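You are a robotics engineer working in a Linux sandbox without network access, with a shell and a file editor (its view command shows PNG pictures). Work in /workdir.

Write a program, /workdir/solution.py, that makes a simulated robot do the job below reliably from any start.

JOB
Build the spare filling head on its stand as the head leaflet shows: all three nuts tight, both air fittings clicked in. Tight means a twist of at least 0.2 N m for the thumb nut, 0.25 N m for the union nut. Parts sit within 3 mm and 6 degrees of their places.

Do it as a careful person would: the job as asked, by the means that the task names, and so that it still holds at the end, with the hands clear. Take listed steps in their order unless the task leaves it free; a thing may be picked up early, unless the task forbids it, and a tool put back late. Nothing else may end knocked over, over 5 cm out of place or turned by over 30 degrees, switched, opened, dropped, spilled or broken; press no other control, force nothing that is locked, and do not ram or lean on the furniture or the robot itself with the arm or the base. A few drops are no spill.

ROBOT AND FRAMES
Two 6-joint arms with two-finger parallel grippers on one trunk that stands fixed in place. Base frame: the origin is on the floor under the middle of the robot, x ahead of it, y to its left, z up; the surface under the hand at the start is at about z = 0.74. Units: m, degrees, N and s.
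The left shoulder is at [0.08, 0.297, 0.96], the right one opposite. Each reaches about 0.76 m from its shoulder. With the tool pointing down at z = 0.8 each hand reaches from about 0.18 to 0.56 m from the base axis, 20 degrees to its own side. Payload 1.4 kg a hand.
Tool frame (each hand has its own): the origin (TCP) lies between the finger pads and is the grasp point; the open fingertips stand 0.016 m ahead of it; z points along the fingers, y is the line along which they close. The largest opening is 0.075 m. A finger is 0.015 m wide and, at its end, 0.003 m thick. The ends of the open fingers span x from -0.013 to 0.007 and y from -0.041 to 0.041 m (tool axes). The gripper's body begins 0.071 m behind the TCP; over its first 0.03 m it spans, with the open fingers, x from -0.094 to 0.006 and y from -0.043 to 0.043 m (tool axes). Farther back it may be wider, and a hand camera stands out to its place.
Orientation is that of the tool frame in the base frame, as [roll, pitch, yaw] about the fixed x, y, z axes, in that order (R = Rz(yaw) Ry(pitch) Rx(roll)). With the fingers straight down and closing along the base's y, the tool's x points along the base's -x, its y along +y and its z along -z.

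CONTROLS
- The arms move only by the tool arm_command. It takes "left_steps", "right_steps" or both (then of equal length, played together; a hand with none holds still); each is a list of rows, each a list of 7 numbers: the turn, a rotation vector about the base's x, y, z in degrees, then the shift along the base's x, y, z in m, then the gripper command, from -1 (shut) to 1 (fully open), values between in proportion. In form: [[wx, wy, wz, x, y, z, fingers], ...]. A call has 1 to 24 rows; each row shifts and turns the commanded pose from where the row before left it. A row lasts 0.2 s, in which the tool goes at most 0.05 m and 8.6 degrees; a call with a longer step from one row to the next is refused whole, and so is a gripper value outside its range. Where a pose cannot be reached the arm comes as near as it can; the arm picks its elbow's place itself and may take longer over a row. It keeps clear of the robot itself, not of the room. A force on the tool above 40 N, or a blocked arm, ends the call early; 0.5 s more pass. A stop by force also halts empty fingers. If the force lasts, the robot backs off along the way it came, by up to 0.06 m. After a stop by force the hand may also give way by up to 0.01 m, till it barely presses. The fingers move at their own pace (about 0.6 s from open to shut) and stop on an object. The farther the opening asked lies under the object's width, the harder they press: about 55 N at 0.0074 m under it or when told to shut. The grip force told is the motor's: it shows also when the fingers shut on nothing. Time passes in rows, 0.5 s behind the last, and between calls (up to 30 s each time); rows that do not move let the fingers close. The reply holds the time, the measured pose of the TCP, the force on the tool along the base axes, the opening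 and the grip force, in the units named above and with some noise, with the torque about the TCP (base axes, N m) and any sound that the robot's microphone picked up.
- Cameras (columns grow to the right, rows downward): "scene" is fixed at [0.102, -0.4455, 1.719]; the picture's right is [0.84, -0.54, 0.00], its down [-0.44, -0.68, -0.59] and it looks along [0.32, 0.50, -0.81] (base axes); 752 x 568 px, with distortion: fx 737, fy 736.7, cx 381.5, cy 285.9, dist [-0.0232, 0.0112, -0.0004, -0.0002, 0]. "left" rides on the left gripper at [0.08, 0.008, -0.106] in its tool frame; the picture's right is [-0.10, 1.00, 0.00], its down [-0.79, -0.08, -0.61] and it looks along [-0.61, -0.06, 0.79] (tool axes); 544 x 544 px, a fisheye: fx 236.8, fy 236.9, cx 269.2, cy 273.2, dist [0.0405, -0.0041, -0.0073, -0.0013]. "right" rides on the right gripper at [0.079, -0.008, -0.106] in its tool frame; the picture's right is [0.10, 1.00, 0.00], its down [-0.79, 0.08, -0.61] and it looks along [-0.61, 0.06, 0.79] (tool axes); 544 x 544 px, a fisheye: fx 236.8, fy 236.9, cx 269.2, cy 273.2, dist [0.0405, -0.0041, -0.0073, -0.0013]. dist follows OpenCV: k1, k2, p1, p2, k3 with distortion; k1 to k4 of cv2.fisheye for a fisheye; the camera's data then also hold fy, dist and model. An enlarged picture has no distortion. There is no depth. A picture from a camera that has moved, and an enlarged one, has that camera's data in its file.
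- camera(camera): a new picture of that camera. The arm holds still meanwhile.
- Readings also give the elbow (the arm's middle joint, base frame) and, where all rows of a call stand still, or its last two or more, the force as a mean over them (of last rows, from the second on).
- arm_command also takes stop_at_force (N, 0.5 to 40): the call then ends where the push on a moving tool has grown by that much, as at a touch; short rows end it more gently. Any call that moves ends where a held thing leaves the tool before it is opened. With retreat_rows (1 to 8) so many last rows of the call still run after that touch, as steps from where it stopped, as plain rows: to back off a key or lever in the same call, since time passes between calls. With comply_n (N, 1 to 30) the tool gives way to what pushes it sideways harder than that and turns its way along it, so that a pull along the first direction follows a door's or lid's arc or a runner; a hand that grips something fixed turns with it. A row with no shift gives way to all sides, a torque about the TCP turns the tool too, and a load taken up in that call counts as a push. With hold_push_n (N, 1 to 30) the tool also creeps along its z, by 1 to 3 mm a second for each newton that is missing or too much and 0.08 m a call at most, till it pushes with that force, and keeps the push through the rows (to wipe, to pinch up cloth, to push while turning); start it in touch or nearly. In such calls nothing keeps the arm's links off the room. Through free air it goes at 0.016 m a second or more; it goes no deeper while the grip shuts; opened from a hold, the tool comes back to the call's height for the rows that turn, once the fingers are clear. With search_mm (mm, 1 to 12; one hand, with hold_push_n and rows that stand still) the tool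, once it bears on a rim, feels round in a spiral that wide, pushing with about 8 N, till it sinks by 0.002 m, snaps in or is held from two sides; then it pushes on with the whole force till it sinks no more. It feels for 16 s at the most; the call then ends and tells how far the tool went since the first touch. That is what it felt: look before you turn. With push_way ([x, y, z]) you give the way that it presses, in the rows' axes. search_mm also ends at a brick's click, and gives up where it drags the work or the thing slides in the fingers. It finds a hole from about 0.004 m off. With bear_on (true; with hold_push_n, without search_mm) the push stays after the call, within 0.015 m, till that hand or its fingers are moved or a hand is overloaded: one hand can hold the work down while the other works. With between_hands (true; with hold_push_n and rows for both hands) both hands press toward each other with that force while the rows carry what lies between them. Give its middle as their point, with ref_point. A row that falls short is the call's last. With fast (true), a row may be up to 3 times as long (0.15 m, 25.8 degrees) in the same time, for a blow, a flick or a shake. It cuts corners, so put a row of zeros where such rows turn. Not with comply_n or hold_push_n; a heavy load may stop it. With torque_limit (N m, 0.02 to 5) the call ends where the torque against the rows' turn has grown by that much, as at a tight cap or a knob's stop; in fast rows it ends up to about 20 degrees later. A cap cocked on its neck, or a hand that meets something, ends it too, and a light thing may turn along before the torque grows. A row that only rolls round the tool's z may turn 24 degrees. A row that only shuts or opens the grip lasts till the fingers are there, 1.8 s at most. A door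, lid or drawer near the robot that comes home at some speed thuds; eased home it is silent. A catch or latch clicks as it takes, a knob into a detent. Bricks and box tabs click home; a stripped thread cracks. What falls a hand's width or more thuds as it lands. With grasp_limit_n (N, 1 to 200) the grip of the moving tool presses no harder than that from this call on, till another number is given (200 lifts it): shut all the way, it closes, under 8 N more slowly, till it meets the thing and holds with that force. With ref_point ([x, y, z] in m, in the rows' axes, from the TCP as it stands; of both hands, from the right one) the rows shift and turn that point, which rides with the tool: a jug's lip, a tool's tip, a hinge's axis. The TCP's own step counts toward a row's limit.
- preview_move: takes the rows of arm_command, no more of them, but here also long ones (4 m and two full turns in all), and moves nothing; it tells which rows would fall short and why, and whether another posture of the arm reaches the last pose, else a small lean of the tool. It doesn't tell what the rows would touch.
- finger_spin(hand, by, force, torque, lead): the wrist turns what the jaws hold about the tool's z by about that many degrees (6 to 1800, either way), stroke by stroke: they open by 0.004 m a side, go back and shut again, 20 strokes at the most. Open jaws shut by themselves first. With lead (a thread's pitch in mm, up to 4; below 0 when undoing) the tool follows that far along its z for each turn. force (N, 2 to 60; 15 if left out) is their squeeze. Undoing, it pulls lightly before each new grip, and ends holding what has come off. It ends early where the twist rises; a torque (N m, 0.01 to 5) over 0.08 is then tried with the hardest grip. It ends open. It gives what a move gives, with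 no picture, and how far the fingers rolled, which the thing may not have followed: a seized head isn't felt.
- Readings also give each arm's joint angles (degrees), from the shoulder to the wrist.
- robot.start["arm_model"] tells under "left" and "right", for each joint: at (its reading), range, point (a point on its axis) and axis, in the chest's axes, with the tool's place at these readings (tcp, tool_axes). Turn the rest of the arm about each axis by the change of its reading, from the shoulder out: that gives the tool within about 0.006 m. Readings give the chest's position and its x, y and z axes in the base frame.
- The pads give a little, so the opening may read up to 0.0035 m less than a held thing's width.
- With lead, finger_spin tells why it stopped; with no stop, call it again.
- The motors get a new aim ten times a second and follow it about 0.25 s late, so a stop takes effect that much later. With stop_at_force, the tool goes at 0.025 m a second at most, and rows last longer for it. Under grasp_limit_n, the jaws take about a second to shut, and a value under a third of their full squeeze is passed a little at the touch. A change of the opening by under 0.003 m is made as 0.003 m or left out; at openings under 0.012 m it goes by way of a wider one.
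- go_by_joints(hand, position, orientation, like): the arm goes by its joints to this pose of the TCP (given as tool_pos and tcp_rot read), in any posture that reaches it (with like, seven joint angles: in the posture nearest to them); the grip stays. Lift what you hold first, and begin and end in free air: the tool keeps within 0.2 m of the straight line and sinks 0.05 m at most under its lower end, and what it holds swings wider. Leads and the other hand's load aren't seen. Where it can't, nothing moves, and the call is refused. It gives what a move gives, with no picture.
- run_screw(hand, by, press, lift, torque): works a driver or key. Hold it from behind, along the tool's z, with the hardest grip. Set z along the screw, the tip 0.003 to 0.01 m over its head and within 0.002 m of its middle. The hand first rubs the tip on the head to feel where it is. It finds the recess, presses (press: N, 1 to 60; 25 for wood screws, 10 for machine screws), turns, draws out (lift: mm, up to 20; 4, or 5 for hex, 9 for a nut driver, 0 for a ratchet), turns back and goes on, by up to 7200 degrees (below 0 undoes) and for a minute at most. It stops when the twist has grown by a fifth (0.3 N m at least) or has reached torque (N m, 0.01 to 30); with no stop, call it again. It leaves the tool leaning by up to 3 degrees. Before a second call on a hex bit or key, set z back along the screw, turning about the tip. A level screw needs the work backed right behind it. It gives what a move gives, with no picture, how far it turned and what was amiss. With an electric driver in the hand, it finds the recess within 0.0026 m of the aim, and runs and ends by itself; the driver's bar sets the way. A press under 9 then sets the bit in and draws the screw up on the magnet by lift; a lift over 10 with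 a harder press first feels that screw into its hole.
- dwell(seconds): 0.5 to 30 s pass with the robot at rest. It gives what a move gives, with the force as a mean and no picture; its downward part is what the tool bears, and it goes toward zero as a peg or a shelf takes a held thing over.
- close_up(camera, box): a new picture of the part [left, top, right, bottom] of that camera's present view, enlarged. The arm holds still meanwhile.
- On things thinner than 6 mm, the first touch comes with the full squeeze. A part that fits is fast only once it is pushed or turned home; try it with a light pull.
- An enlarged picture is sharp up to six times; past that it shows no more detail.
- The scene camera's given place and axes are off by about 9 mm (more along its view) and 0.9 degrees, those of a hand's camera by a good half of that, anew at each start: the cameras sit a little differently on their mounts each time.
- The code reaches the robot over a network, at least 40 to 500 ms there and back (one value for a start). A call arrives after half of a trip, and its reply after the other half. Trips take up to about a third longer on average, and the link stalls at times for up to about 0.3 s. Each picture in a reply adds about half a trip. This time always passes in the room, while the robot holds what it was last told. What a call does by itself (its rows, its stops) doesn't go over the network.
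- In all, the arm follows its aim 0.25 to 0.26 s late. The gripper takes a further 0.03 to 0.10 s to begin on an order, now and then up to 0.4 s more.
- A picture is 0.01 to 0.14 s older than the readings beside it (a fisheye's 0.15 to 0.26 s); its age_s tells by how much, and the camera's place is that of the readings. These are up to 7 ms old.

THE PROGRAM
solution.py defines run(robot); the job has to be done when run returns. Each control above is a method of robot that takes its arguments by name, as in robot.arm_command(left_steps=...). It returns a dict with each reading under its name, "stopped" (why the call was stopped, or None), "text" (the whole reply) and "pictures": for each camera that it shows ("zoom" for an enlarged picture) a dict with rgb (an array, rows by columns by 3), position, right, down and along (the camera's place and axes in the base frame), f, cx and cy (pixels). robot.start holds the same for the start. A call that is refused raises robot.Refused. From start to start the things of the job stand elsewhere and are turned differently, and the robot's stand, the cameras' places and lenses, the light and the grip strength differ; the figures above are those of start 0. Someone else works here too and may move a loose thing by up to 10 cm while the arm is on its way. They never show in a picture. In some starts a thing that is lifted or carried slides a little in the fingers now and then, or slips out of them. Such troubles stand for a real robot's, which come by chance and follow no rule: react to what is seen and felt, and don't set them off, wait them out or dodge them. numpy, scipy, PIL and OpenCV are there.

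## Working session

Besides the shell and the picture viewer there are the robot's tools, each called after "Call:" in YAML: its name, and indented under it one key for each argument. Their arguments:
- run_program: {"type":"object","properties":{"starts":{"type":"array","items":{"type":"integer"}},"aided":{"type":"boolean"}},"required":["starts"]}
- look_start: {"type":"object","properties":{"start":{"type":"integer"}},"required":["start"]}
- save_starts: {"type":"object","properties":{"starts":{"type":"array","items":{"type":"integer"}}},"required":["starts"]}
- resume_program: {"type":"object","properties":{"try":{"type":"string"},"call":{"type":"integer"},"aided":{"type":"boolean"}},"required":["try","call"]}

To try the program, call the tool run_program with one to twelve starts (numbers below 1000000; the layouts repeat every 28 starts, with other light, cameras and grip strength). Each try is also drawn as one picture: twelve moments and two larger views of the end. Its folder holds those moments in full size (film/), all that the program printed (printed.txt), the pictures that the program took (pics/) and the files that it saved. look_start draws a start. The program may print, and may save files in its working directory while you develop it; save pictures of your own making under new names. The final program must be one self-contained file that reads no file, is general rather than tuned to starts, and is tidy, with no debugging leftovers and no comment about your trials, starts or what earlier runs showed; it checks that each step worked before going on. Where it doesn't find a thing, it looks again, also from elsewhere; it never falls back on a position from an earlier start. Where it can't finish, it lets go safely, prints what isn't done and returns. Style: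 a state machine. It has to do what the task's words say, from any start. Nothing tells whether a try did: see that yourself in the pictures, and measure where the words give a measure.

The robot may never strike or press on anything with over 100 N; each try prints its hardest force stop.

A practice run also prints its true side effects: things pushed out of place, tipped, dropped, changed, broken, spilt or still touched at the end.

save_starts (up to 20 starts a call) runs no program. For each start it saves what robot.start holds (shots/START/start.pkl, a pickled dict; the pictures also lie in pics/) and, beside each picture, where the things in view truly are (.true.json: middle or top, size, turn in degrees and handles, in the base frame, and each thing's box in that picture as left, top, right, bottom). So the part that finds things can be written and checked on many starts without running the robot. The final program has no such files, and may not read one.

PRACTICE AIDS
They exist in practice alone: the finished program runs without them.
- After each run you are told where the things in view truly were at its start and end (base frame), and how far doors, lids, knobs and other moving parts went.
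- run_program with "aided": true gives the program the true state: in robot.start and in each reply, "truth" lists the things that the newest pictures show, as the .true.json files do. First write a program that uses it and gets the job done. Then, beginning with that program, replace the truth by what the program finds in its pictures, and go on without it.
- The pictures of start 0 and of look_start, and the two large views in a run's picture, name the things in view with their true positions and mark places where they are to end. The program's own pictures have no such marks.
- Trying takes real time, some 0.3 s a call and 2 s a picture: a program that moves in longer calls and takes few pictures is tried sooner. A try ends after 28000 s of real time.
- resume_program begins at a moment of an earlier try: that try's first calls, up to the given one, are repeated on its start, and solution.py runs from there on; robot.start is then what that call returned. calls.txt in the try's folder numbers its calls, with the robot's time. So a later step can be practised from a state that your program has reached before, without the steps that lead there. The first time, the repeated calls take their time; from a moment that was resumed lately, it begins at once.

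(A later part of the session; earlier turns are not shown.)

```bash
cd /workdir; cat runs/013*/dev.txt | cut -c1-260
```

```text
ORIENT call 0 t None cpu 0
SURVEY call 67 t 61.2 cpu 3
base [524.27 109.25 739.46] s 0.67/4631 4.4mm 0.3°|l 0.62/812 16.0mm 3.9°|l 0.62/2368 0.4mm 0.1°|l 0.61/622 3.9mm 0.4°|l 0.65/2370 0.6mm 0.2°|l 0.60/1339 1.1mm 0.3°|l 0.61/1327 1.1mm 0.2°|l 0.62/1390 1.0mm 0.5°|l 0.56/1111 0.5mm 0.3°|r 0.63/690 10.7mm 1.3°|r 0
CHOOSE call 67 t 61.2 cpu 3
REACH call 67 t 61.2 cpu 5 buffer left stage [ -15. -127.    0.] cost 1.9 tilt 10
  eye_on #1 True sup 0.82/234 [-1.05 -0.45 -0.5 ] [0.36 1.06 0.1 ] true-est [1.1 0.4 0.5] tilt 0 foot 0
GRASP call 69 t 67.9 cpu 5
   settle left True [-0.51  2.78 -2.  ] -> [-0.5  -0.99 -0.13] [-0.26 -0.96 -0.07] 1.0s
  eye_on #2 True sup 0.73/286 [-0.84 -0.61  0.12] [ 0.01 -0.18  0.03] true-est [1.9 1.1 0.4] tilt 0 foot 0
   settle left False [-1.35 -1.6  -0.  ] -> [ 1.07  0.41 -3.26] [ 0.17  0.5  -0.1 ] 7.9s
   fingers [  0 200] 17.8 54.5
CARRY call 83 t 83.2 cpu 5
SET_DOWN call 85 t 90.6 cpu 5
  eye_on #3 True sup 0.51/155 [-0.22 -0.14 -3.61] [ 1.16 -2.    0.03] true-est [-0.5 -1.7  3.1] tilt 1 foot 27
   press [1.5] [] F [-5.4, 3.2, 2.1] off [-128.47 -124.    -81.16] [ 0.82 -0.27 -0.  ]
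RELEASE call 87 t 93.5 cpu 5
   fingers [0.03] 32.9 0.0
CHOOSE call 90 t 97.4 cpu 5
REACH call 90 t 97.4 cpu 8 buffer left final cost 0.3 tilt 20
  eye_on #4 True sup 0.74/222 [-1.21  0.72 -0.74] [ 0.66 -0.22 -0.02] true-est [ 1.2 -0.7  0.7] tilt 0 foot 0
GRASP call 92 t 104.1 cpu 9
   settle left True [ 0.5  -0.96 -2.08] -> [-0.47  0.38 -1.11] [-0.01 -0.22  0.01] 2.8s
  eye_on #5 True sup 0.71/174 [ 0.6  -0.89  0.78] [-0.17  0.12  0.  ] true-est [ 0.6  0.2 -0. ] tilt 0 foot 0
   settle left True [ 0.13 -0.5  -0.34] -> [ 0.13 -0.5  -0.34] [-0.18 -0.11  0.02] 0.0s
   fingers [  0 200] 17.8 55.1
CARRY call 100 t 113.8 cpu 9
INSERT call 101 t 117.8 cpu 9
  measure #6 l 0.69/473 0.4mm 0.4°|r 0.72/627 2.1mm 0.5°|s 0.67/843 0.4mm 0.1° sup 0.47/190 moved [-1.51  0.5   0.78] [-1.07  1.68  0.04] off [-3.44  0.25 45.81] [-1.39  1.69 -0.  ] true-est [ 1.3 -0.4 -0.8] tilt 1 foot 123
   settle left True [ 3.57  0.69 -5.41] -> [ 0.19 -0.41 -0.91] [ 0.26 -0.13 -0.29] 12.3s
  measure #7 l 0.71/436 1.2mm 0.3°|r 0.71/676 1.6mm 0.4°|s 0.66/783 0.3mm 0.1° sup 0.48/187 moved [ 1.19 -0.34 -0.  ] [-0.05  0.2  -0.01] off [ 1.11  1.   41.3 ] [-0.31  0.33  0.  ] true-est [ 0.9 -1.  -0.3] tilt 1 foot 118
   settle left True [-0.98 -0.02 -0.91] -> [-0.13 -0.4  -1.27] [ 0.22 -0.52 -0.09] 3.4s
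  measure #8 l 0.74/443 1.4mm 0.2°|r 0.70/666 1.0mm 0.4°|s 0.67/779 0.4mm 0.1° sup 0.51/212 moved [ 1.51 -0.92  0.01] [ 1.77 -2.64  0.02] off [ 2.05  0.65 41.67] [ 1.55 -2.13  0.  ] true-est [ 0.2  0.5 -0.7] tilt 1 foot 119
   settle left True [-1.92  0.33 -1.28] -> [-0.07 -0.22 -1.98] [-0.08  0.16 -0.08] 2.6s
  measure #9 l 0.73/461 1.3mm 0.2°|r 0.71/637 1.2mm 0.3°|s 0.66/792 0.4mm 0.1° sup 0.47/198 moved [-1.2   0.8  -0.25] [-1.14  0.29  0.04] off [-1.03  1.88 42.12] [-1.06  0.13  0.  ] true-est [ 1.  -1.  -0.1] tilt 1 foot 119
   settle left True [ 1.17 -0.91 -1.72] -> [0.05 0.2  1.05] [ 0.5   0.1  -0.02] 10.2s
  measure #10 l 0.75/458 1.0mm 0.3°|r 0.68/698 1.0mm 0.3°|s 0.66/780 0.5mm 0.1° sup 0.45/200 moved [ 1.11 -0.72  0.24] [ 0.3  -0.75  0.02] off [ 1.28  0.09 39.57] [-0.2  -0.85 -0.  ] true-est [-0.2 -0.1 -0.6] tilt 1 foot 117
   settle left True [-1.13  0.91  0.81] -> [0.14 0.45 0.72] [ 0.11  0.54 -0.03] 1.6s
  measure #11 l 0.75/453 1.0mm 0.2°|r 0.71/685 0.8mm 0.2°|s 0.66/785 0.5mm 0.1° sup 0.46/199 moved [ 0.02 -0.14  0.05] [ 0.6  -0.24  0.01] off [ 0.04  0.48 39.72] [ 0.49 -0.79  0.  ] true-est [ 0.   0.6 -0.7] tilt 1 foot 117
   press [1] [0.] F [-3.8, 0.9, 1.1] off [ 0.36 -1.21 28.47] [-0.76 -0.62  0.  ]
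   press [2] [0.] F [-0.2, 0.6, 9.3] off [ 0.61 -1.34 -0.13] [-0.4   0.11  0.  ]
RELEASE call 143 t 152.9 cpu 11
   fingers [0.03] 32.9 0.0
CHECK call 146 t 156.9 cpu 11
  measure #12 l 0.67/592 1.2mm 0.2°|r 0.67/986 1.4mm 0.2°|s 0.71/672 0.8mm 0.1° sup 0.66/290 moved [-0.47 -0.09  0.04] [-1.76  0.39  0.12] off [-0.51 -0.28  0.05] [-1.76  0.38  0.  ] true-est [ 0.5  0.1 -0. ] tilt 0 foot 78
CHOOSE call 149 t 156.9 cpu 12
REACH call 149 t 156.9 cpu 15 buffer left final cost 0.4 tilt 30
  eye_on #13 True sup 0.69/223 [ 0.89 -1.86  0.08] [ 0.6  -0.48 -0.08] true-est [-1.7  0.4 -0.1] tilt 0 foot 0
GRASP call 151 t 164.3 cpu 15
   settle left True [ 0.36 -0.48 -1.69] -> [ 0.51 -1.36 -0.27] [-0.2   0.01 -0.04] 0.9s
  eye_on #14 True sup 0.75/223 [-1.89  0.27  0.67] [-0.93  0.64 -0.  ] true-est [ 0.2  0.1 -0.8] tilt 0 foot 0
   settle left True [-1.34 -1.03  0.41] -> [-0.67 -0.26 -1.13] [ 0.32 -0.17  0.08] 3.9s
   fingers [  0 200] 17.8 54.8
CARRY call 160 t 175.9 cpu 15
INSERT call 162 t 184.6 cpu 15
  measure #15 l 0.69/377 1.4mm 0.2°|r 0.68/651 2.7mm 0.3°|s 0.76/941 3.0mm 0.2° sup 0.53/179 moved [-3.59  0.09  0.45] [-0.02 -0.88  0.05] off [-6.34  0.85 44.02] [-0.43 -0.66  0.  ] true-est [ 1.4 -0.9 -0. ] tilt 0 foot 122
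   settle left True [ 6.78 -0.14 -3.59] -> [ 0.13 -0.32 -0.37] [-0.46  0.15 -0.05] 10.1s
  measure #16 l 0.69/358 1.8mm 0.2°|r 0.45/681 4.4mm 0.9° sup 0.36/154 moved [ 2.85 -0.61 -0.93] [0.22 1.55 0.01] off [ 3.    0.43 39.87] [0.68 1.4  0.  ] true-est [ 0.9 -1.4  0.1] tilt 1 foot 118
   settle left True [-2.53  0.28  0.55] -> [ 0.3  -0.03  0.77] [ 0.53 -0.16 -0.21] 5.9s
  measure #17 l 0.69/349 1.2mm 0.2°|r 0.43/663 4.6mm 1.0° sup 0.38/156 moved [ 0.18  0.56 -0.36] [ 0.18  0.26 -0.  ] off [ 0.33  1.32 39.29] [-0.35  0.42 -0.  ] true-est [ 0.6 -2.4  0.7] tilt 1 foot 118
   settle left True [ 0.13 -0.59  1.13] -> [0.17 0.13 0.89] [ 0.29 -0.6   0.21] 6.3s
  measure #18 l 0.69/354 0.4mm 0.2°|r 0.42/686 3.3mm 0.5° sup 0.34/156 moved [-0.22  0.77 -0.18] [ 0.54  1.3  -0.01] off [-0.06  1.43 39.35] [ 0.25  1.9  -0.  ] true-est [-0.1 -2.4  0.7] tilt 1 foot 118
   settle left True [ 0.52 -0.7   1.07] -> [-0.13 -0.17 -0.93] [ 0.08 -0.07 -0.32] 7.7s
  measure #19 l 0.68/346 0.3mm 0.2°|r 0.40/668 2.7mm 0.5° sup 0.37/156 moved [-0.6  -0.6   0.45] [-0.17 -0.01  0.  ] off [ 0.    0.28 41.79] [-0.25  0.06  0.  ] true-est [-0.  -2.3  0.2] tilt 2 foot 119
   settle left True [ 0.45  0.44 -1.37] -> [-0.11 -0.36 -0.28] [-0.06 -0.09  0.04] 4.2s
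  measure #20 l 0.67/349 0.8mm 0.2°|r 0.40/647 2.3mm 0.5° sup 0.38/155 moved [-0.79 -0.18  0.64] [ 0.48  0.83 -0.01] off [-0.32  0.94 41.34] [ 0.54  0.92 -0.  ] true-est [ 1.2 -0.9 -0.3] tilt 2 foot 118
   settle left True [ 0.77 -0.22 -0.92] -> [-0.11 -0.12 -1.33] [-0.04  0.14 -0.01] 2.3s
  measure #21 l 0.67/352 0.3mm 0.2°|r 0.40/658 1.9mm 0.5° sup 0.36/154 moved [ 0.9   0.4  -0.46] [ 0.28  0.06 -0.  ] off [ 1.46  1.26 41.29] [ 0.32 -0.08  0.  ] true-est [ 0.5 -2.2 -0.3] tilt 3 foot 119
   settle left True [-1.01 -0.54 -0.87] -> [-0.32 -0.29 -0.84] [-0.26 -0.16 -0.57] 5.2s
  measure #22 l 0.68/340 0.6mm 0.2°|r 0.39/648 1.6mm 0.4° sup 0.34/162 moved [ 0.27  1.03 -0.76] [-0.27 -0.56 -0.  ] off [ 1.1   2.02 40.5 ] [-0.01 -0.39 -0.  ] true-est [-0.1 -3.   0.5] tilt 3 foot 118
   press [1] [0.] F [-4.2, 3.1, 2.3] off [-0.1   1.05 33.71] [-0.65  0.11 -0.  ]
   press [3] [0.6] F [0.8, 0.0, 2.4] off [-0.03  0.59 17.98] [-1.38  0.64  0.  ]
   press [2] [0.] F [6.2, -3.0, -0.4] off [ 0.8   0.86 -0.57] [0.42 0.18 0.  ]
RELEASE call 217 t 235.7 cpu 17
   fingers [0.03] 32.9 0.1
CHECK call 220 t 239.6 cpu 17
  measure #23 l 0.51/552 1.4mm 0.5°|r 0.37/1146 1.3mm 0.4°|s 0.76/858 1.8mm 0.3° sup 0.48/300 moved [-0.04 -1.01  0.27] [-0.89  0.22 -0.08] off [-0.07 -1.11  0.27] [-0.89  0.22 -0.  ] true-est [ 0.   0.  -0.3] tilt 0 foot 78
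CHOOSE call 223 t 239.6 cpu 18
REACH call 223 t 239.6 cpu 21 drip dish right final cost 1.8 tilt 30
  eye_on #24 True sup 0.68/268 [ 0.13 -0.8  -1.04] [ 0.26 -0.64  0.18] true-est [-0.1  0.8  1. ] tilt 0 foot 0
GRASP call 226 t 252.3 cpu 21
   settle right True [ 2.05  0.03 -2.41] -> [-0.02 -0.89 -0.6 ] [-0.42 -0.65 -0.01] 3.0s
  eye_on #25 True sup 0.66/255 [-0.03 -0.34  0.3 ] [-0.01 -0.02  0.14] true-est [-0.1  1.1  0.7] tilt 0 foot 0
   settle right True [-0.06 -1.3  -0.31] -> [0.04 0.72 0.2 ] [ 0.09 -0.61 -0.18] 1.1s
   fingers [  0 200] 2.1 55.2
CARRY call 235 t 262.8 cpu 21
INSERT call 237 t 270.9 cpu 21
  measure #26 l 0.58/689 2.3mm 0.2°|r 0.64/706 2.8mm 1.0° sup 0.43/343 moved [3.87 0.72 0.46] [-1.34 -1.55 -0.12] off [ 8.19 -1.07 12.96] [-1.64 -2.18 -0.95] true-est [ 0.1 -0.2 -0.9] tilt 2 foot 19
   settle right False [0.13 2.61 3.52] -> [0.2  0.46 0.36] [ 0.29 -0.04 -0.21] 12.5s
  measure #27 l 0.60/662 1.7mm 0.4°|r 0.64/707 1.5mm 0.8° sup 0.46/340 moved [-0.21 -0.09 -0.4 ] [ 0.26 -0.07 -0.13] off [-1.32  0.69  8.48] [-0.02 -0.03  0.08] true-est [ 0.3 -0.7 -0.5] tilt 1 foot 16
   settle right False [0.4  0.51 0.76] -> [-0.26  1.19  2.76] [ 0.05  0.11 -0.2 ] 12.1s
  measure #28 l 0.59/657 1.7mm 0.5°|r 0.60/692 0.9mm 0.6° sup 0.48/339 moved [-0.67 -0.6  -0.42] [ 0.32 -0.38 -0.33] off [-1.28 -0.54  6.05] [ 0.27 -0.48 -0.13] true-est [ 0.4 -0.4 -0.1] tilt 1 foot 14
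   settle right True [0.34 1.75 3.18] -> [0.07 0.3  0.33] [-0.1  -0.    0.02] 5.2s
  measure #29 l 0.60/659 1.7mm 0.4°|r 0.66/688 0.4mm 0.4° sup 0.45/327 moved [ 0.07 -0.22  0.61] [-0.39  0.25 -0.09] off [-0.97  0.62  9.51] [-0.29  0.26 -0.11] true-est [-0.1 -0.7 -0.5] tilt 1 foot 16
   settle right True [ 0.06  0.57 -0.27] -> [ 0.04 -0.12 -0.28] [-0.07 -0.03  0.14] 10.1s
  measure #30 l 0.59/664 1.8mm 0.5°|r 0.66/698 0.9mm 0.3° sup 0.41/325 moved [ 0.85  0.97 -0.36] [0.08 0.43 0.8 ] off [-0.18  2.3   9.17] [0.15 0.46 0.66] true-est [ 0.1 -0.3 -0.2] tilt 1 foot 16
   settle right True [-0.74 -1.11  0.07] -> [ 0.24 -0.2  -1.2 ] [-0.13 -0.13 -0.13] 7.3s
  measure #31 l 0.60/670 1.8mm 0.5°|r 0.67/696 0.3mm 0.2° sup 0.41/330 moved [-0.21  0.02  0.16] [-0.14 -0.51 -0.56] off [-1.29  1.39 10.6 ] [-0.02 -0.38 -0.43] true-est [-0.7 -1.4 -0.6] tilt 1 foot 18
   press [1] [0.] F [-8.6, -4.3, 3.7] off [ 1.14 -0.82 -0.91] [-0.63 -0.98 -0.47]
RELEASE call 298 t 327.0 cpu 23
   fingers [0.01] 12.9 0.1
CHECK call 301 t 331.3 cpu 23
  measure #32 l 0.60/656 1.8mm 0.5°|r 0.59/779 0.6mm 0.2° sup 0.49/360 moved [ 0.13 -0.61  0.15] [-0.16 -0.07 -0.44] off [ 0.14 -0.63  0.15] [-0.16 -0.07 -0.44] true-est [-0.1 -0.4 -0.1] tilt 0 foot 8
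CHOOSE call 303 t 331.3 cpu 24
REACH call 303 t 331.3 cpu 26 carrier plate left final cost 0.9 tilt 20
  eye_on #33 True sup 0.77/282 [3.12 1.69 2.25] [ 0.56 -0.29  0.5 ] true-est [-3.1 -1.7 -2.3] tilt 0 foot 0
GRASP call 307 t 344.1 cpu 26
   settle left True [ 0.07 -0.1  -2.69] -> [ 0.48 -0.26 -0.03] [-0.31 -0.21 -0.26] 1.1s
  eye_on #34 True sup 0.73/355 [-0.7   1.09 -0.01] [ 0.   -0.04  0.13] true-est [-2.4 -2.8 -2.2] tilt 0 foot 0
   settle left True [-0.22  0.82 -0.04] -> [-0.22  0.82 -0.04] [-0.31 -0.25 -0.13] 0.0s
   fingers [  0 200] 30.1 55.1
CARRY call 313 t 352.0 cpu 26
INSERT call 314 t 356.8 cpu 26
  measure #35 l 0.62/569 1.0mm 0.1°|r 0.54/1335 2.8mm 0.3°|s 0.56/623 0.4mm 0.1° sup 0.70/972 moved [ 0.29 -0.55 -0.22] [ 0.07 -0.01 -0.  ] off [ 0.45 -1.6  31.97] [-0.09  0.38  0.85] true-est [ 0.5 -0.4 -0.3] tilt 1 foot 121
   settle left True [-0.11  2.42 -3.56] -> [-0.29  0.1  -0.13] [ 0.12 -0.02  0.03] 12.1s
  measure #36 l 0.66/556 1.0mm 0.2°|r 0.54/1333 2.8mm 0.3°|s 0.58/616 0.3mm 0.1° sup 0.70/977 moved [-0.51  0.08  0.01] [-0.08 -0.08 -0.06] off [ 0.13  0.79 28.54] [-0.2  -0.06 -0.09] true-est [0.9 0.2 0.1] tilt 0 foot 118
   press [1] [0.] F [-3.7, 1.3, -2.3] off [-0.71 -1.02 15.32] [-1.53  0.42  0.1 ]
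   press [2] [0.] F [7.6, -2.0, -0.2] off [1.19 0.47 0.13] [ 0.25  0.22 -0.05]
RELEASE call 331 t 374.0 cpu 28
   fingers [0.04] 42.0 0.2
CHECK call 334 t 377.9 cpu 28
  measure #37 l 0.60/459 1.2mm 0.2°|r 0.57/1254 3.5mm 0.4°|s 0.59/595 0.3mm 0.1° sup 0.67/1106 moved [-0.01  1.16 -0.64] [0.3  0.03 0.03] off [-0.01  1.2  -0.64] [0.3  0.03 0.03] true-est [ 0.  -0.2  0.3] tilt 0 foot 90
CHOOSE call 337 t 377.9 cpu 28
REACH call 337 t 377.9 cpu 31 thumb nut left final cost 0.1 tilt 20
  eye_on #38 True sup 0.84/263 [1.6  0.81 1.61] [ 0.39 -0.37  0.01] true-est [-1.6 -0.8 -1.6] tilt 0 foot 0
GRASP call 339 t 384.4 cpu 31
   settle left True [ 0.37 -0.85 -1.76] -> [ 1.08 -0.28  0.62] [-0.3   0.27 -0.19] 0.9s
  eye_on #39 True sup 0.84/274 [-0.82  1.02 -0.44] [ 0.24 -0.07 -0.  ] true-est [-0.8 -1.8 -1.2] tilt 0 foot 0
   settle left True [0.25 0.72 0.18] -> [0.25 0.72 0.18] [-0.06  0.21 -0.18] 0.0s
   fingers [  0 200] 24.8 55.2
CARRY call 345 t 391.8 cpu 31
INSERT call 346 t 395.5 cpu 31
  measure #40 l 0.66/531 0.8mm 0.1°|r 0.74/1170 3.2mm 0.4°|s 0.73/951 1.2mm 0.1° sup 0.78/223 moved [ 0.54  0.3  -0.57] [-0.22  0.13 -0.02] off [-0.2   0.02 23.08] [-0.37  0.81  0.  ] true-est [ 1.1 -0.1 -0. ] tilt 1 foot 123
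   settle left True [ 0.33  0.91 -4.67] -> [0.21 0.01 0.39] [ 0.06  0.01 -0.14] 2.5s
  measure #41 l 0.63/497 0.9mm 0.2°|r 0.73/1192 3.2mm 0.4°|s 0.71/980 1.3mm 0.2° sup 0.74/238 moved [-1.19  0.37  0.19] [ 0.14 -0.1   0.  ] off [-1.25  1.31 18.21] [ 0.08 -0.11 -0.  ] true-est [ 0.3 -0.3  0.8] tilt 0 foot 118
   settle left True [ 1.38 -0.34  0.19] -> [ 0.09  0.03 -0.12] [ 0.01  0.55 -0.1 ] 5.8s
  measure #42 l 0.63/492 0.6mm 0.2°|r 0.73/1190 3.1mm 0.4°|s 0.72/956 1.2mm 0.2° sup 0.75/226 moved [0.24 0.04 0.03] [0.16 0.07 0.  ] off [ 0.26  1.01 18.54] [ 0.15 -0.48 -0.  ] true-est [0.8 0.  0.5] tilt 0 foot 119
   press [1] [0.] F [-4.2, 0.3, -0.5] off [ 0.03 -0.26  6.37] [-1.15 -0.3  -0.  ]
   press [2] [0.] F [5.5, -1.1, 5.1] off [0.49 0.4  6.69] [ 0.65 -0.01 -0.  ]
   press [5] [0.6] F [-8.0, 1.2, 6.0] off [-1.83  0.21  5.82] [-0.14 -0.12 -0.  ]
   press [8] [1.6] F [-0.3, 1.2, 14.9] off [ 0.92 -1.16  5.2 ] [-0.1   0.06 -0.  ]
SCREW call 365 t 417.9 cpu 33
```

```bash
cd /workdir && wc -l src/*.py dev/*.py && cat dev/mk.sh && ls runs | tail -30
```

```text
   201 src/a_geom.py
   282 src/b_shapes.py
    76 src/c_models.py
    73 src/c_robot.py
   245 src/d_view.py
    91 src/e_calib.py
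   193 src/f_arm.py
   135 src/g_parts.py
   106 src/h_sight.py
   224 src/j_plan.py
   296 src/k_job.py
    19 dev/an_arm.py
    54 dev/ba.py
    11 dev/exp1.py
    44 dev/exp_head.py
    44 dev/exp_survey.py
    16 dev/fake.py
    51 dev/fit_all.py
    14 dev/fit_board.py
    59 dev/fit_fing.py
    43 dev/fit_parts.py
    23 dev/fit_parts0.py
    29 dev/fit_stand.py
    26 dev/fit_stand2.py
    27 dev/kin0.py
    17 dev/lay.py
    21 dev/leaf.py
    49 dev/lib.py
    26 dev/plot.py
    22 dev/sim_plan.py
    37 dev/spy.py
   107 dev/spy_job.py
    32 dev/t.py
  2693 total
#!/bin/bash
# usage: mk.sh [extra files]; RES=runs/NNN_startS/ck/N.pkl
cd /workdir; cat src/*.py dev/spy.py dev/spy_job.py "$@" > solution.py; echo "RESUME='/workdir/$RES'" >> solution.py; python -c "compile(open('solution.py').read(),'s','exec')"
002_start0
003_start0
004_start0
004_start1
006_start0
006_start1
006_start2
006_start3
007_start0
008_start0
008_start3
009_start0
010_start0
011_start1
011_start2
012_start0
012_start11
012_start12
012_start13
012_start15
012_start16
012_start18
012_start4
012_start5
012_start7
012_start8
012_start9
013_start0
```

```bash
cd /workdir && cat src/a_geom.py src/b_shapes.py
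```

```text
import dataclasses
import enum
import functools
import itertools
import math

import cv2
import numpy as np
from scipy import ndimage
from scipy.spatial import ConvexHull
from scipy.spatial.transform import Rotation

MM = 0.001
DEG = math.pi / 180
EX, EY, EZ = np.eye(3)
HANDS = ("left", "right")
OPEN = 75 * MM


# --------------------------------------------------------------------------
# Poses (4 x 4 matrices)
# --------------------------------------------------------------------------

def unit(v):
    v = np.asarray(v, float)
    return v / np.maximum(np.linalg.norm(v, axis=-1, keepdims=True), 1e-12)


def norm(v):
    return float(np.linalg.norm(v))


def wrap(angle, period=2 * math.pi):
    return (angle + period / 2) % period - period / 2


def rot(vector):
    return cv2.Rodrigues(np.asarray(vector, float))[0]


def rotvec(matrix):
    return Rotation.from_matrix(matrix).as_rotvec()


def pose(position=(0, 0, 0), rotation=None):
    T = np.eye(4)
    T[:3, 3] = position
    if rotation is not None:
        T[:3, :3] = rotation
    return T


def hinge(axis, angle, position=(0, 0, 0)):
    """The pose at a position, turned about the axis of this number; many angles give a stack."""
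    T = np.tile(pose(position), (*np.shape(angle), 1, 1))
    i, j = (axis + 1) % 3, (axis + 2) % 3
    T[..., i, i] = T[..., j, j] = np.cos(angle)
    T[..., j, i], T[..., i, j] = np.sin(angle), -np.sin(angle)
    return T


def inv(T):
    return pose(-T[:3, :3].T @ T[:3, 3], T[:3, :3].T)


def apply(T, points):
    return np.asarray(points) @ T[:3, :3].T + T[:3, 3]


def apply_each(poses, points):
    return points @ poses[:, :3, :3].transpose(0, 2, 1) + poses[:, None, :3, 3]


def shifted(T, vector):
    return pose(vector) @ T


def turned(T, vector, about):
    R = rot(vector)
    return pose(about + R @ (T[:3, 3] - about), R @ T[:3, :3])


def between(A, B, share):
    turn = rotvec(B[:3, :3] @ A[:3, :3].T)
    return pose(A[:3, 3] + share * (B[:3, 3] - A[:3, 3]), rot(share * turn) @ A[:3, :3])


def gap(A, B):
    """Shift and turn, in base axes, that lead from pose A to pose B."""
    return B[:3, 3] - A[:3, 3], rotvec(B[:3, :3] @ A[:3, :3].T)


def swing(a, b):
    """The smallest turn, as a rotation vector, that lays direction a on b."""
    axis = np.cross(a, b)
    if norm(axis) < 1e-9:
        axis = np.cross(a, EX if abs(a[0]) < 0.9 else EY) * 1e-9
    return unit(axis) * math.atan2(norm(axis), np.dot(a, b))


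def heading(angle):
    return np.array([math.cos(angle), math.sin(angle), 0.0])


def leaning(turn, tilt):
    """The tool's axes with the fingers leaning from straight down toward a heading."""
    return rot(EZ * turn) @ rot(EY * (math.pi - tilt))


def bearing(v):
    return math.atan2(v[1], v[0])


def other(hand):
    return HANDS[1 - HANDS.index(hand)]


# --------------------------------------------------------------------------
# Arm kinematics
# --------------------------------------------------------------------------

class Chain:
    """Closed-form kinematics of one arm.

    The angles are swivel, shoulder, elbow, wrist pitch, wrist yaw and roll,
    in radians; all are zero with the upper arm upright and the tool ahead.
    """
    SHOULDER, UPPER, FORE = 0.020, 0.264, (0.245, 0.060)
    WRIST, HAND, OFF_AXIS = 0.074, 0.1663, 0.044
    TOOL = pose((HAND, 0, -OFF_AXIS), [[0, 0, 1], [0, 1, 0], [-1, 0, 0]])
    MOTORS = [0, 1, 3, 4, 5, 6]
    MIDDLE = np.array([0, 0, 90, 0, 90, 0])

    def __init__(self, start, hand):
        model = start["arm_model"][hand]
        side = -1 if hand == "left" else 1
        self.sign = np.array([side, 1, 1, 1, -side, side])
        self.foot = np.array([*model["point"][0][:2], round(start["chest position"][2], 2)])
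        ends = self.angles(np.array(model["range"]).T)
        self.low, self.high = ends.min(0), ends.max(0)

    def angles(self, reading):
        return (np.asarray(reading)[..., self.MOTORS] - self.MIDDLE) * self.sign * DEG

    def frames(self, q):
        """Poses of the upper arm, the forearm, the wrist and the tool, for one posture or a stack."""
        upper = hinge(2, q[..., 0], self.foot) @ hinge(1, q[..., 1], EX * self.SHOULDER)
        fore = upper @ hinge(1, q[..., 2], EZ * self.UPPER)
        wrist = fore @ hinge(1, q[..., 3], (self.FORE[0], 0, self.FORE[1]))
        return upper, fore, wrist, wrist @ hinge(2, q[..., 4], EX * self.WRIST) @ hinge(0, q[..., 5]) @ self.TOOL

    def tool(self, q):
        return self.frames(q)[-1]

    def links(self, q):
        """Tool pose, a point on each joint's axis, and the axes."""
        upper, fore, wrist, T = self.frames(q)
        middle = apply(wrist, EX * self.WRIST)
        points = np.array([self.foot, upper[:3, 3], fore[:3, 3], wrist[:3, 3], middle, middle])
        return T, points, np.array([EZ, upper[:3, 1], upper[:3, 1], upper[:3, 1], wrist[:3, 2], T[:3, 2]])

    def jacobian(self, q):
        T, points, axes = self.links(q)
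        return np.vstack([np.cross(axes, T[:3, 3] - points).T, axes.T])

    def room(self, q):
        """The angle left to the joints' ends and to a straight elbow."""
        bend = q[..., 2] + math.atan2(*self.FORE)
        return np.minimum(np.minimum(q - self.low, self.high - q).min(-1), bend - 12 * DEG)

    def solve(self, T):
        """Angles for one pose or a stack of poses; out of reach the elbow is all but straight."""
        T = np.asarray(T)
        x, y, z, p = (T[..., :3, i] for i in range(4))
        w = p - z * self.HAND - x * self.OFF_AXIS - self.foot
        swivel = np.arctan2(w[..., 1], w[..., 0])
        c, s = np.cos(swivel), np.sin(swivel)
        yaw = np.arcsin(np.clip(c * z[..., 1] - s * z[..., 0], -1, 1))
        slope = np.arctan2(-z[..., 2], c * z[..., 0] + s * z[..., 1])
        up = np.stack([c * np.sin(slope), s * np.sin(slope), np.cos(slope)], -1)
        roll = np.arctan2((y * up).sum(-1), -(x * up).sum(-1))
        out = np.hypot(w[..., 0], w[..., 1]) - self.SHOULDER - self.WRIST * np.cos(slope)
        rise = w[..., 2] + self.WRIST * np.sin(slope)
        fore = math.hypot(*self.FORE)
        cosine = (out ** 2 + rise ** 2 - self.UPPER ** 2 - fore ** 2) / (2 * self.UPPER * fore)
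        bend = np.arccos(np.clip(cosine, -1, math.cos(11 * DEG)))
        shoulder = np.arctan2(out, rise) - np.arctan2(fore * np.sin(bend), self.UPPER + fore * np.cos(bend))
        elbow = bend - math.atan2(*self.FORE)
        return np.stack([swivel, shoulder, elbow, slope - shoulder - elbow, yaw, roll], -1)

    def read(self, reply, hand):
        """Best estimate of the angles from a reply's joint, tool and elbow readings."""
        q = self.angles(reply[hand + "_joint angles"])
        R = Rotation.from_euler("xyz", reply[hand + "_tcp_rot"], degrees=True).as_matrix()
        T, points, axes = self.links(q)
        elbow = np.cross(axes, points[2] - points).T * [1, 1, 0, 0, 0, 0]
        A = np.vstack([self.jacobian(q), elbow, np.eye(6)])
        b = np.concatenate([*gap(T, pose(reply[hand + "_tool_pos"], R)),
                            reply[hand + "_elbow"] - points[2], np.zeros(6)])
        weight = 1 / np.repeat([0.1 * MM, 0.05 * DEG, 0.3 * MM, 0.04 * DEG], [3, 3, 3, 6])
        return q + np.linalg.lstsq(A * weight[:, None], b * weight, rcond=None)[0]


# --------------------------------------------------------------------------
# Solids: their edges, where rays meet them, and how far points are from them
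# --------------------------------------------------------------------------

def line_samples(a, b, step):
    count = max(1, round(norm(b - a) / step))
    share = (np.arange(count)[:, None] + 0.5) / count
    return np.hstack([a + share * (b - a), np.tile(unit(b - a), (count, 1))])


def circle_samples(centre, radius, step):
    angle = np.linspace(0, 2 * math.pi, max(8, round(2 * math.pi * radius / step)), endpoint=False)
    c, s, zero = np.cos(angle), np.sin(angle), 0 * angle
    return np.hstack([centre + radius * np.stack([c, s, zero], 1), np.stack([-s, c, zero], 1)])


def rectangle(length, width, corner=0.0, at=(0, 0)):
    points = []
    for k, (sx, sy) in enumerate([(1, 1), (-1, 1), (-1, -1), (1, -1)]):
        for angle in (k + np.linspace(0, 1, 3 if corner else 1)) * math.pi / 2:
            points.append([at[0] + sx * (length / 2 - corner) + corner * math.cos(angle),
                           at[1] + sy * (width / 2 - corner) + corner * math.sin(angle)])
    return np.array(points)


def outside_by(outline, xy):
    """How far points lie outside a convex, anticlockwise outline."""
    along = unit(np.roll(outline, -1, 0) - outline)
    outward = np.stack([along[:, 1], -along[:, 0]], 1)
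    return (xy @ outward.T - (outline * outward).sum(1)).max(-1)


class Lathe:
    """A turned solid. Rows are (radius, height[, paint from here on]) in mm, up the outside."""

    def __init__(self, rows, at=(0, 0)):
        self.at = np.array([*at, 0]) * MM
        self.profile = np.array([row[:2] for row in rows], float) * MM
        self.paints = list(itertools.accumulate(rows, lambda paint, row: (row + (paint,))[2], initial=0))[1:]
        radius = self.profile[:, 0].max()
        self.low = self.at + [-radius, -radius, self.profile[:, 1].min()]
        self.high = self.at + [radius, radius, self.profile[:, 1].max()]

    def faces(self):
        return zip(self.profile, np.roll(self.profile, -1, 0), self.paints)

    def creases(self, step):
        return [circle_samples(self.at + EZ * z, r, step) for r, z in self.profile if r > 0]

    def outlines(self, eye, step):
        eye = eye - self.at
        found = []
        for (r0, z0), (r1, z1), _ in self.faces():
            if z1 - z0 > step / 2:
                cosine = (r0 + (r1 - r0) / (z1 - z0) * (eye[2] - z0)) / (norm(eye[:2]) + 1e-9)
                for side in (-1, 1) if abs(cosine) < 1 else ():
                    way = heading(bearing(eye) + side * math.acos(cosine))
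                    found.append(line_samples(self.at + way * r0 + EZ * z0, self.at + way * r1 + EZ * z1, step))
        return found

    def hits(self, eye, rays):
        ox, oy, oz = eye - self.at
        dx, dy, dz = rays.T
        flat, toward, off = dx * dx + dy * dy, ox * dx + oy * dy, ox * ox + oy * oy
        for (r0, z0), (r1, z1), paint in self.faces():
            if z0 == z1:
                t = (z0 - oz) / dz
                square = off + t * (2 * toward + t * flat)
                yield t, (square - r0 * r0) * (square - r1 * r1) <= 0, paint
            elif r0 + r1 > 0:
                slope = (r1 - r0) / (z1 - z0)
                r = r0 + slope * (oz - z0)
                a, b = flat - (slope * dz) ** 2 + 1e-12, toward - r * slope * dz
                square = b * b - a * (off - r * r)
                t = (-b - np.sign(z1 - z0) * np.sqrt(np.abs(square))) / a
                z = oz + t * dz
                yield t, (square > 0) & ((z - z0) * (z - z1) <= 0), paint

    def distance(self, points):
        p = points - self.at
        radius, z = np.hypot(p[:, 0], p[:, 1]), p[:, 2]
        nearest = np.full(len(p), np.inf)
        for (r0, z0), (r1, z1), _ in self.faces():
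            if z1 > z0:
                aside = radius - np.interp(z, [z0, z1], [r0, r1])
                nearest = np.minimum(nearest, corner_distance(aside, np.maximum(z0 - z, z - z1)))
        return nearest


class Slab:
    """An upright prism, in mm, with convex windows and round bores (x, y, radius) through it."""

    def __init__(self, outline, bottom, top, paint, windows=(), bores=()):
        self.outline, self.paint = outline * MM, paint
        self.windows = [window * MM for window in windows]
        self.bores = np.array(bores, float).reshape(-1, 3) * MM
        self.low = np.append(self.outline.min(0), bottom * MM)
        self.high = np.append(self.outline.max(0), top * MM)
        loops = [self.outline] + self.windows
        self.walls = np.vstack(loops), np.vstack([np.roll(loop, -1, 0) for loop in loops])

    def creases(self, step):
        found = []
        for z in {self.low[2], self.high[2]}:
            found += [line_samples(np.append(a, z), np.append(b, z), step) for a, b in zip(*self.walls)
                      if norm(b - a) > step / 2]
            found += [circle_samples(np.array([x, y, z]), r, step) for x, y, r in self.bores]
        return found

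    def outlines(self, eye, step):
        if self.high[2] - self.low[2] < step:
            return []
        to = self.outline - eye[:2]
        ahead = to.mean(0)
        angle = np.arctan2(to @ [-ahead[1], ahead[0]], to @ ahead)
        corners = self.outline if len(to) == 4 else self.outline[[angle.argmin(), angle.argmax()]]
        return [line_samples(np.append(c, self.low[2]), np.append(c, self.high[2]), step) for c in corners]

    def hits(self, eye, rays):
        t = ((self.high[2] if eye[2] > self.low[2] else self.low[2]) - eye[2]) / rays[:, 2]
        xy = eye[:2] + t[:, None] * rays[:, :2]
        yield t, self.aside(xy) <= 0, self.paint
        a, along = self.walls[0] - eye[:2], self.walls[1] - self.walls[0]
        cross = rays[:, :1] * along[:, 1] - rays[:, 1:2] * along[:, 0] + 1e-15
        t = (a[:, 0] * along[:, 1] - a[:, 1] * along[:, 0]) / cross
        share = (a[:, 0] * rays[:, 1:2] - a[:, 1] * rays[:, :1]) / cross
        z = eye[2] + t * rays[:, 2:]
        t = np.where((t > 0) & (abs(share - 0.5) <= 0.5) & (z > self.low[2]) & (z < self.high[2]), t, np.inf).min(1)
        yield t, np.isfinite(t), self.paint
        flat = (rays[:, :2] ** 2).sum(1) + 1e-12
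        for x, y, r in self.bores:
            off = eye[:2] - (x, y)
            toward = rays[:, :2] @ off
            square = toward ** 2 - flat * (off @ off - r * r)
            t = (np.sqrt(np.abs(square)) - toward) / flat
            z = eye[2] + t * rays[:, 2]
            yield t, (square > 0) & (z > self.low[2]) & (z < self.high[2]), self.paint

    def aside(self, xy):
        far = outside_by(self.outline, xy)
        for window in self.windows:
            far = np.maximum(far, -outside_by(window, xy))
        for x, y, r in self.bores:
            far = np.maximum(far, r - np.hypot(xy[:, 0] - x, xy[:, 1] - y))
        return far

    def distance(self, points):
        z = points[:, 2]
        return corner_distance(self.aside(points[:, :2]), np.maximum(self.low[2] - z, z - self.high[2]))


class Hull:
    """The convex hull of some points, in mm. It hides and obstructs but offers no edges."""

    def __init__(self, points, paint):
        self.points, self.paint = np.array(points, float) * MM, paint
        self.planes = np.unique(ConvexHull(self.points).equations.round(7), axis=0)
        self.low, self.high = self.points.min(0), self.points.max(0)

    def creases(self, step):
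        return []

    def outlines(self, eye, step):
        return []

    def hits(self, eye, rays):
        rate = rays @ self.planes[:, :3].T + 1e-15
        t = -(self.planes[:, :3] @ eye + self.planes[:, 3]) / rate
        enter = np.where(rate < 0, t, -np.inf).max(1)
        yield enter, enter < np.where(rate > 0, t, np.inf).min(1), self.paint

    def distance(self, points):
        return (points @ self.planes[:, :3].T + self.planes[:, 3]).max(1)


class Wire:
    """Lines through points, in mm. They offer edges but neither hide nor obstruct."""

    def __init__(self, *lines):
        self.lines = [np.array(line, float) * MM for line in lines]
        self.low, self.high = np.vstack(self.lines).min(0), np.vstack(self.lines).max(0)

    def creases(self, step):
        return [line_samples(a, b, step) for line in self.lines for a, b in itertools.pairwise(line)]

    def outlines(self, eye, step):
        return []

    def hits(self, eye, rays):
        return []

    def distance(self, points):
        return np.full(len(points), np.inf)


def corner_distance(a, b):
    return np.hypot(np.maximum(a, 0), np.maximum(b, 0)) + np.minimum(np.maximum(a, b), 0)


class Shape:
    """A union of solids."""

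    def __init__(self, *solids):
        self.solids = solids
        self.low = np.min([solid.low for solid in solids], 0)
        self.high = np.max([solid.high for solid in solids], 0)
        self.middle, self.radius = (self.low + self.high) / 2, norm(self.high - self.low) / 2
        self.corners = np.array(list(itertools.product(*zip(self.low, self.high))))

    @functools.lru_cache(maxsize=200)
    def creases(self, step):
        return np.vstack([np.zeros((0, 6))] + [row for solid in self.solids for row in solid.creases(step)])

    def edges(self, eye, step):
        """Rows of a point and a direction along the creases and the outline seen from eye."""
        return np.vstack([self.creases(step)] + [row for solid in self.solids for row in solid.outlines(eye, step)])

    def cast(self, eye, rays):
        """For unit rays from eye: the distance to the surface, and its paint."""
        depth, paints = np.full(len(rays), np.inf), np.zeros(len(rays), int)
        for solid in self.solids:
            to = (solid.low + solid.high) / 2 - eye
            near = np.flatnonzero(to @ to - np.maximum(rays @ to, 0) ** 2 <= norm(solid.high - solid.low) ** 2 / 4)
            if len(near):
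                for t, met, paint in solid.hits(eye, rays[near] + 1e-12):
                    met = met & (t > 0) & (t < depth[near])
                    depth[near[met]], paints[near[met]] = t[met], paint
        return depth, paints

    def distance(self, points):
        return np.min([solid.distance(points) for solid in self.solids], 0)


class Body:
    """A shape at a pose."""

    def __init__(self, shape, T):
        self.shape, self.T = shape, T

    @property
    def middle(self):
        return apply(self.T, self.shape.middle)

    def cast(self, eye, rays):
        return self.shape.cast(apply(inv(self.T), eye), rays @ self.T[:3, :3])

    def distance(self, points):
        return self.shape.distance(apply(inv(self.T), points))


def clearance(centres, radii, bodies, enough):
    """For each row of balls, how far it keeps from the bodies, up to enough."""
    flat, radii = centres.reshape(-1, 3), np.tile(radii, len(centres))
    far, reach, (x, y, z) = np.full(len(flat), enough), radii + enough, flat.T.copy()
    for body in bodies:
        corners = apply(body.T, body.shape.corners)
        middle, half = body.middle, np.ptp(corners, axis=0) / 2
        near = np.flatnonzero(abs(x - middle[0]) < half[0] + reach)
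        near = near[(abs(y[near] - middle[1]) < half[1] + reach[near]) & (z[near] - middle[2] < half[2] + reach[near])]
        if len(near):
            far[near] = np.minimum(far[near], body.distance(flat[near]) - radii[near])
    return far.reshape(len(centres), -1).min(1)


def cast(bodies, eye, rays):
    """For unit rays from eye: distance, paint and index of the first body met."""
    depth, paints, which = np.full(len(rays), np.inf), np.zeros(len(rays), int), np.full(len(rays), -1)
    for index, body in enumerate(bodies):
        to = body.middle - eye
        near = np.flatnonzero(to @ to - np.maximum(rays @ to, 0) ** 2 <= body.shape.radius ** 2)
        if len(near):
            t, paint = body.cast(eye, rays[near])
            first = t < depth[near]
            depth[near[first]], paints[near[first]], which[near[first]] = t[first], paint[first], index
    return depth, paints, which


def in_sight(points, eye, bodies):
    distance = np.linalg.norm(points - eye, axis=1)
    return cast(bodies, eye, (points - eye) / distance[:, None])[0] > distance - 0.3 * MM
```

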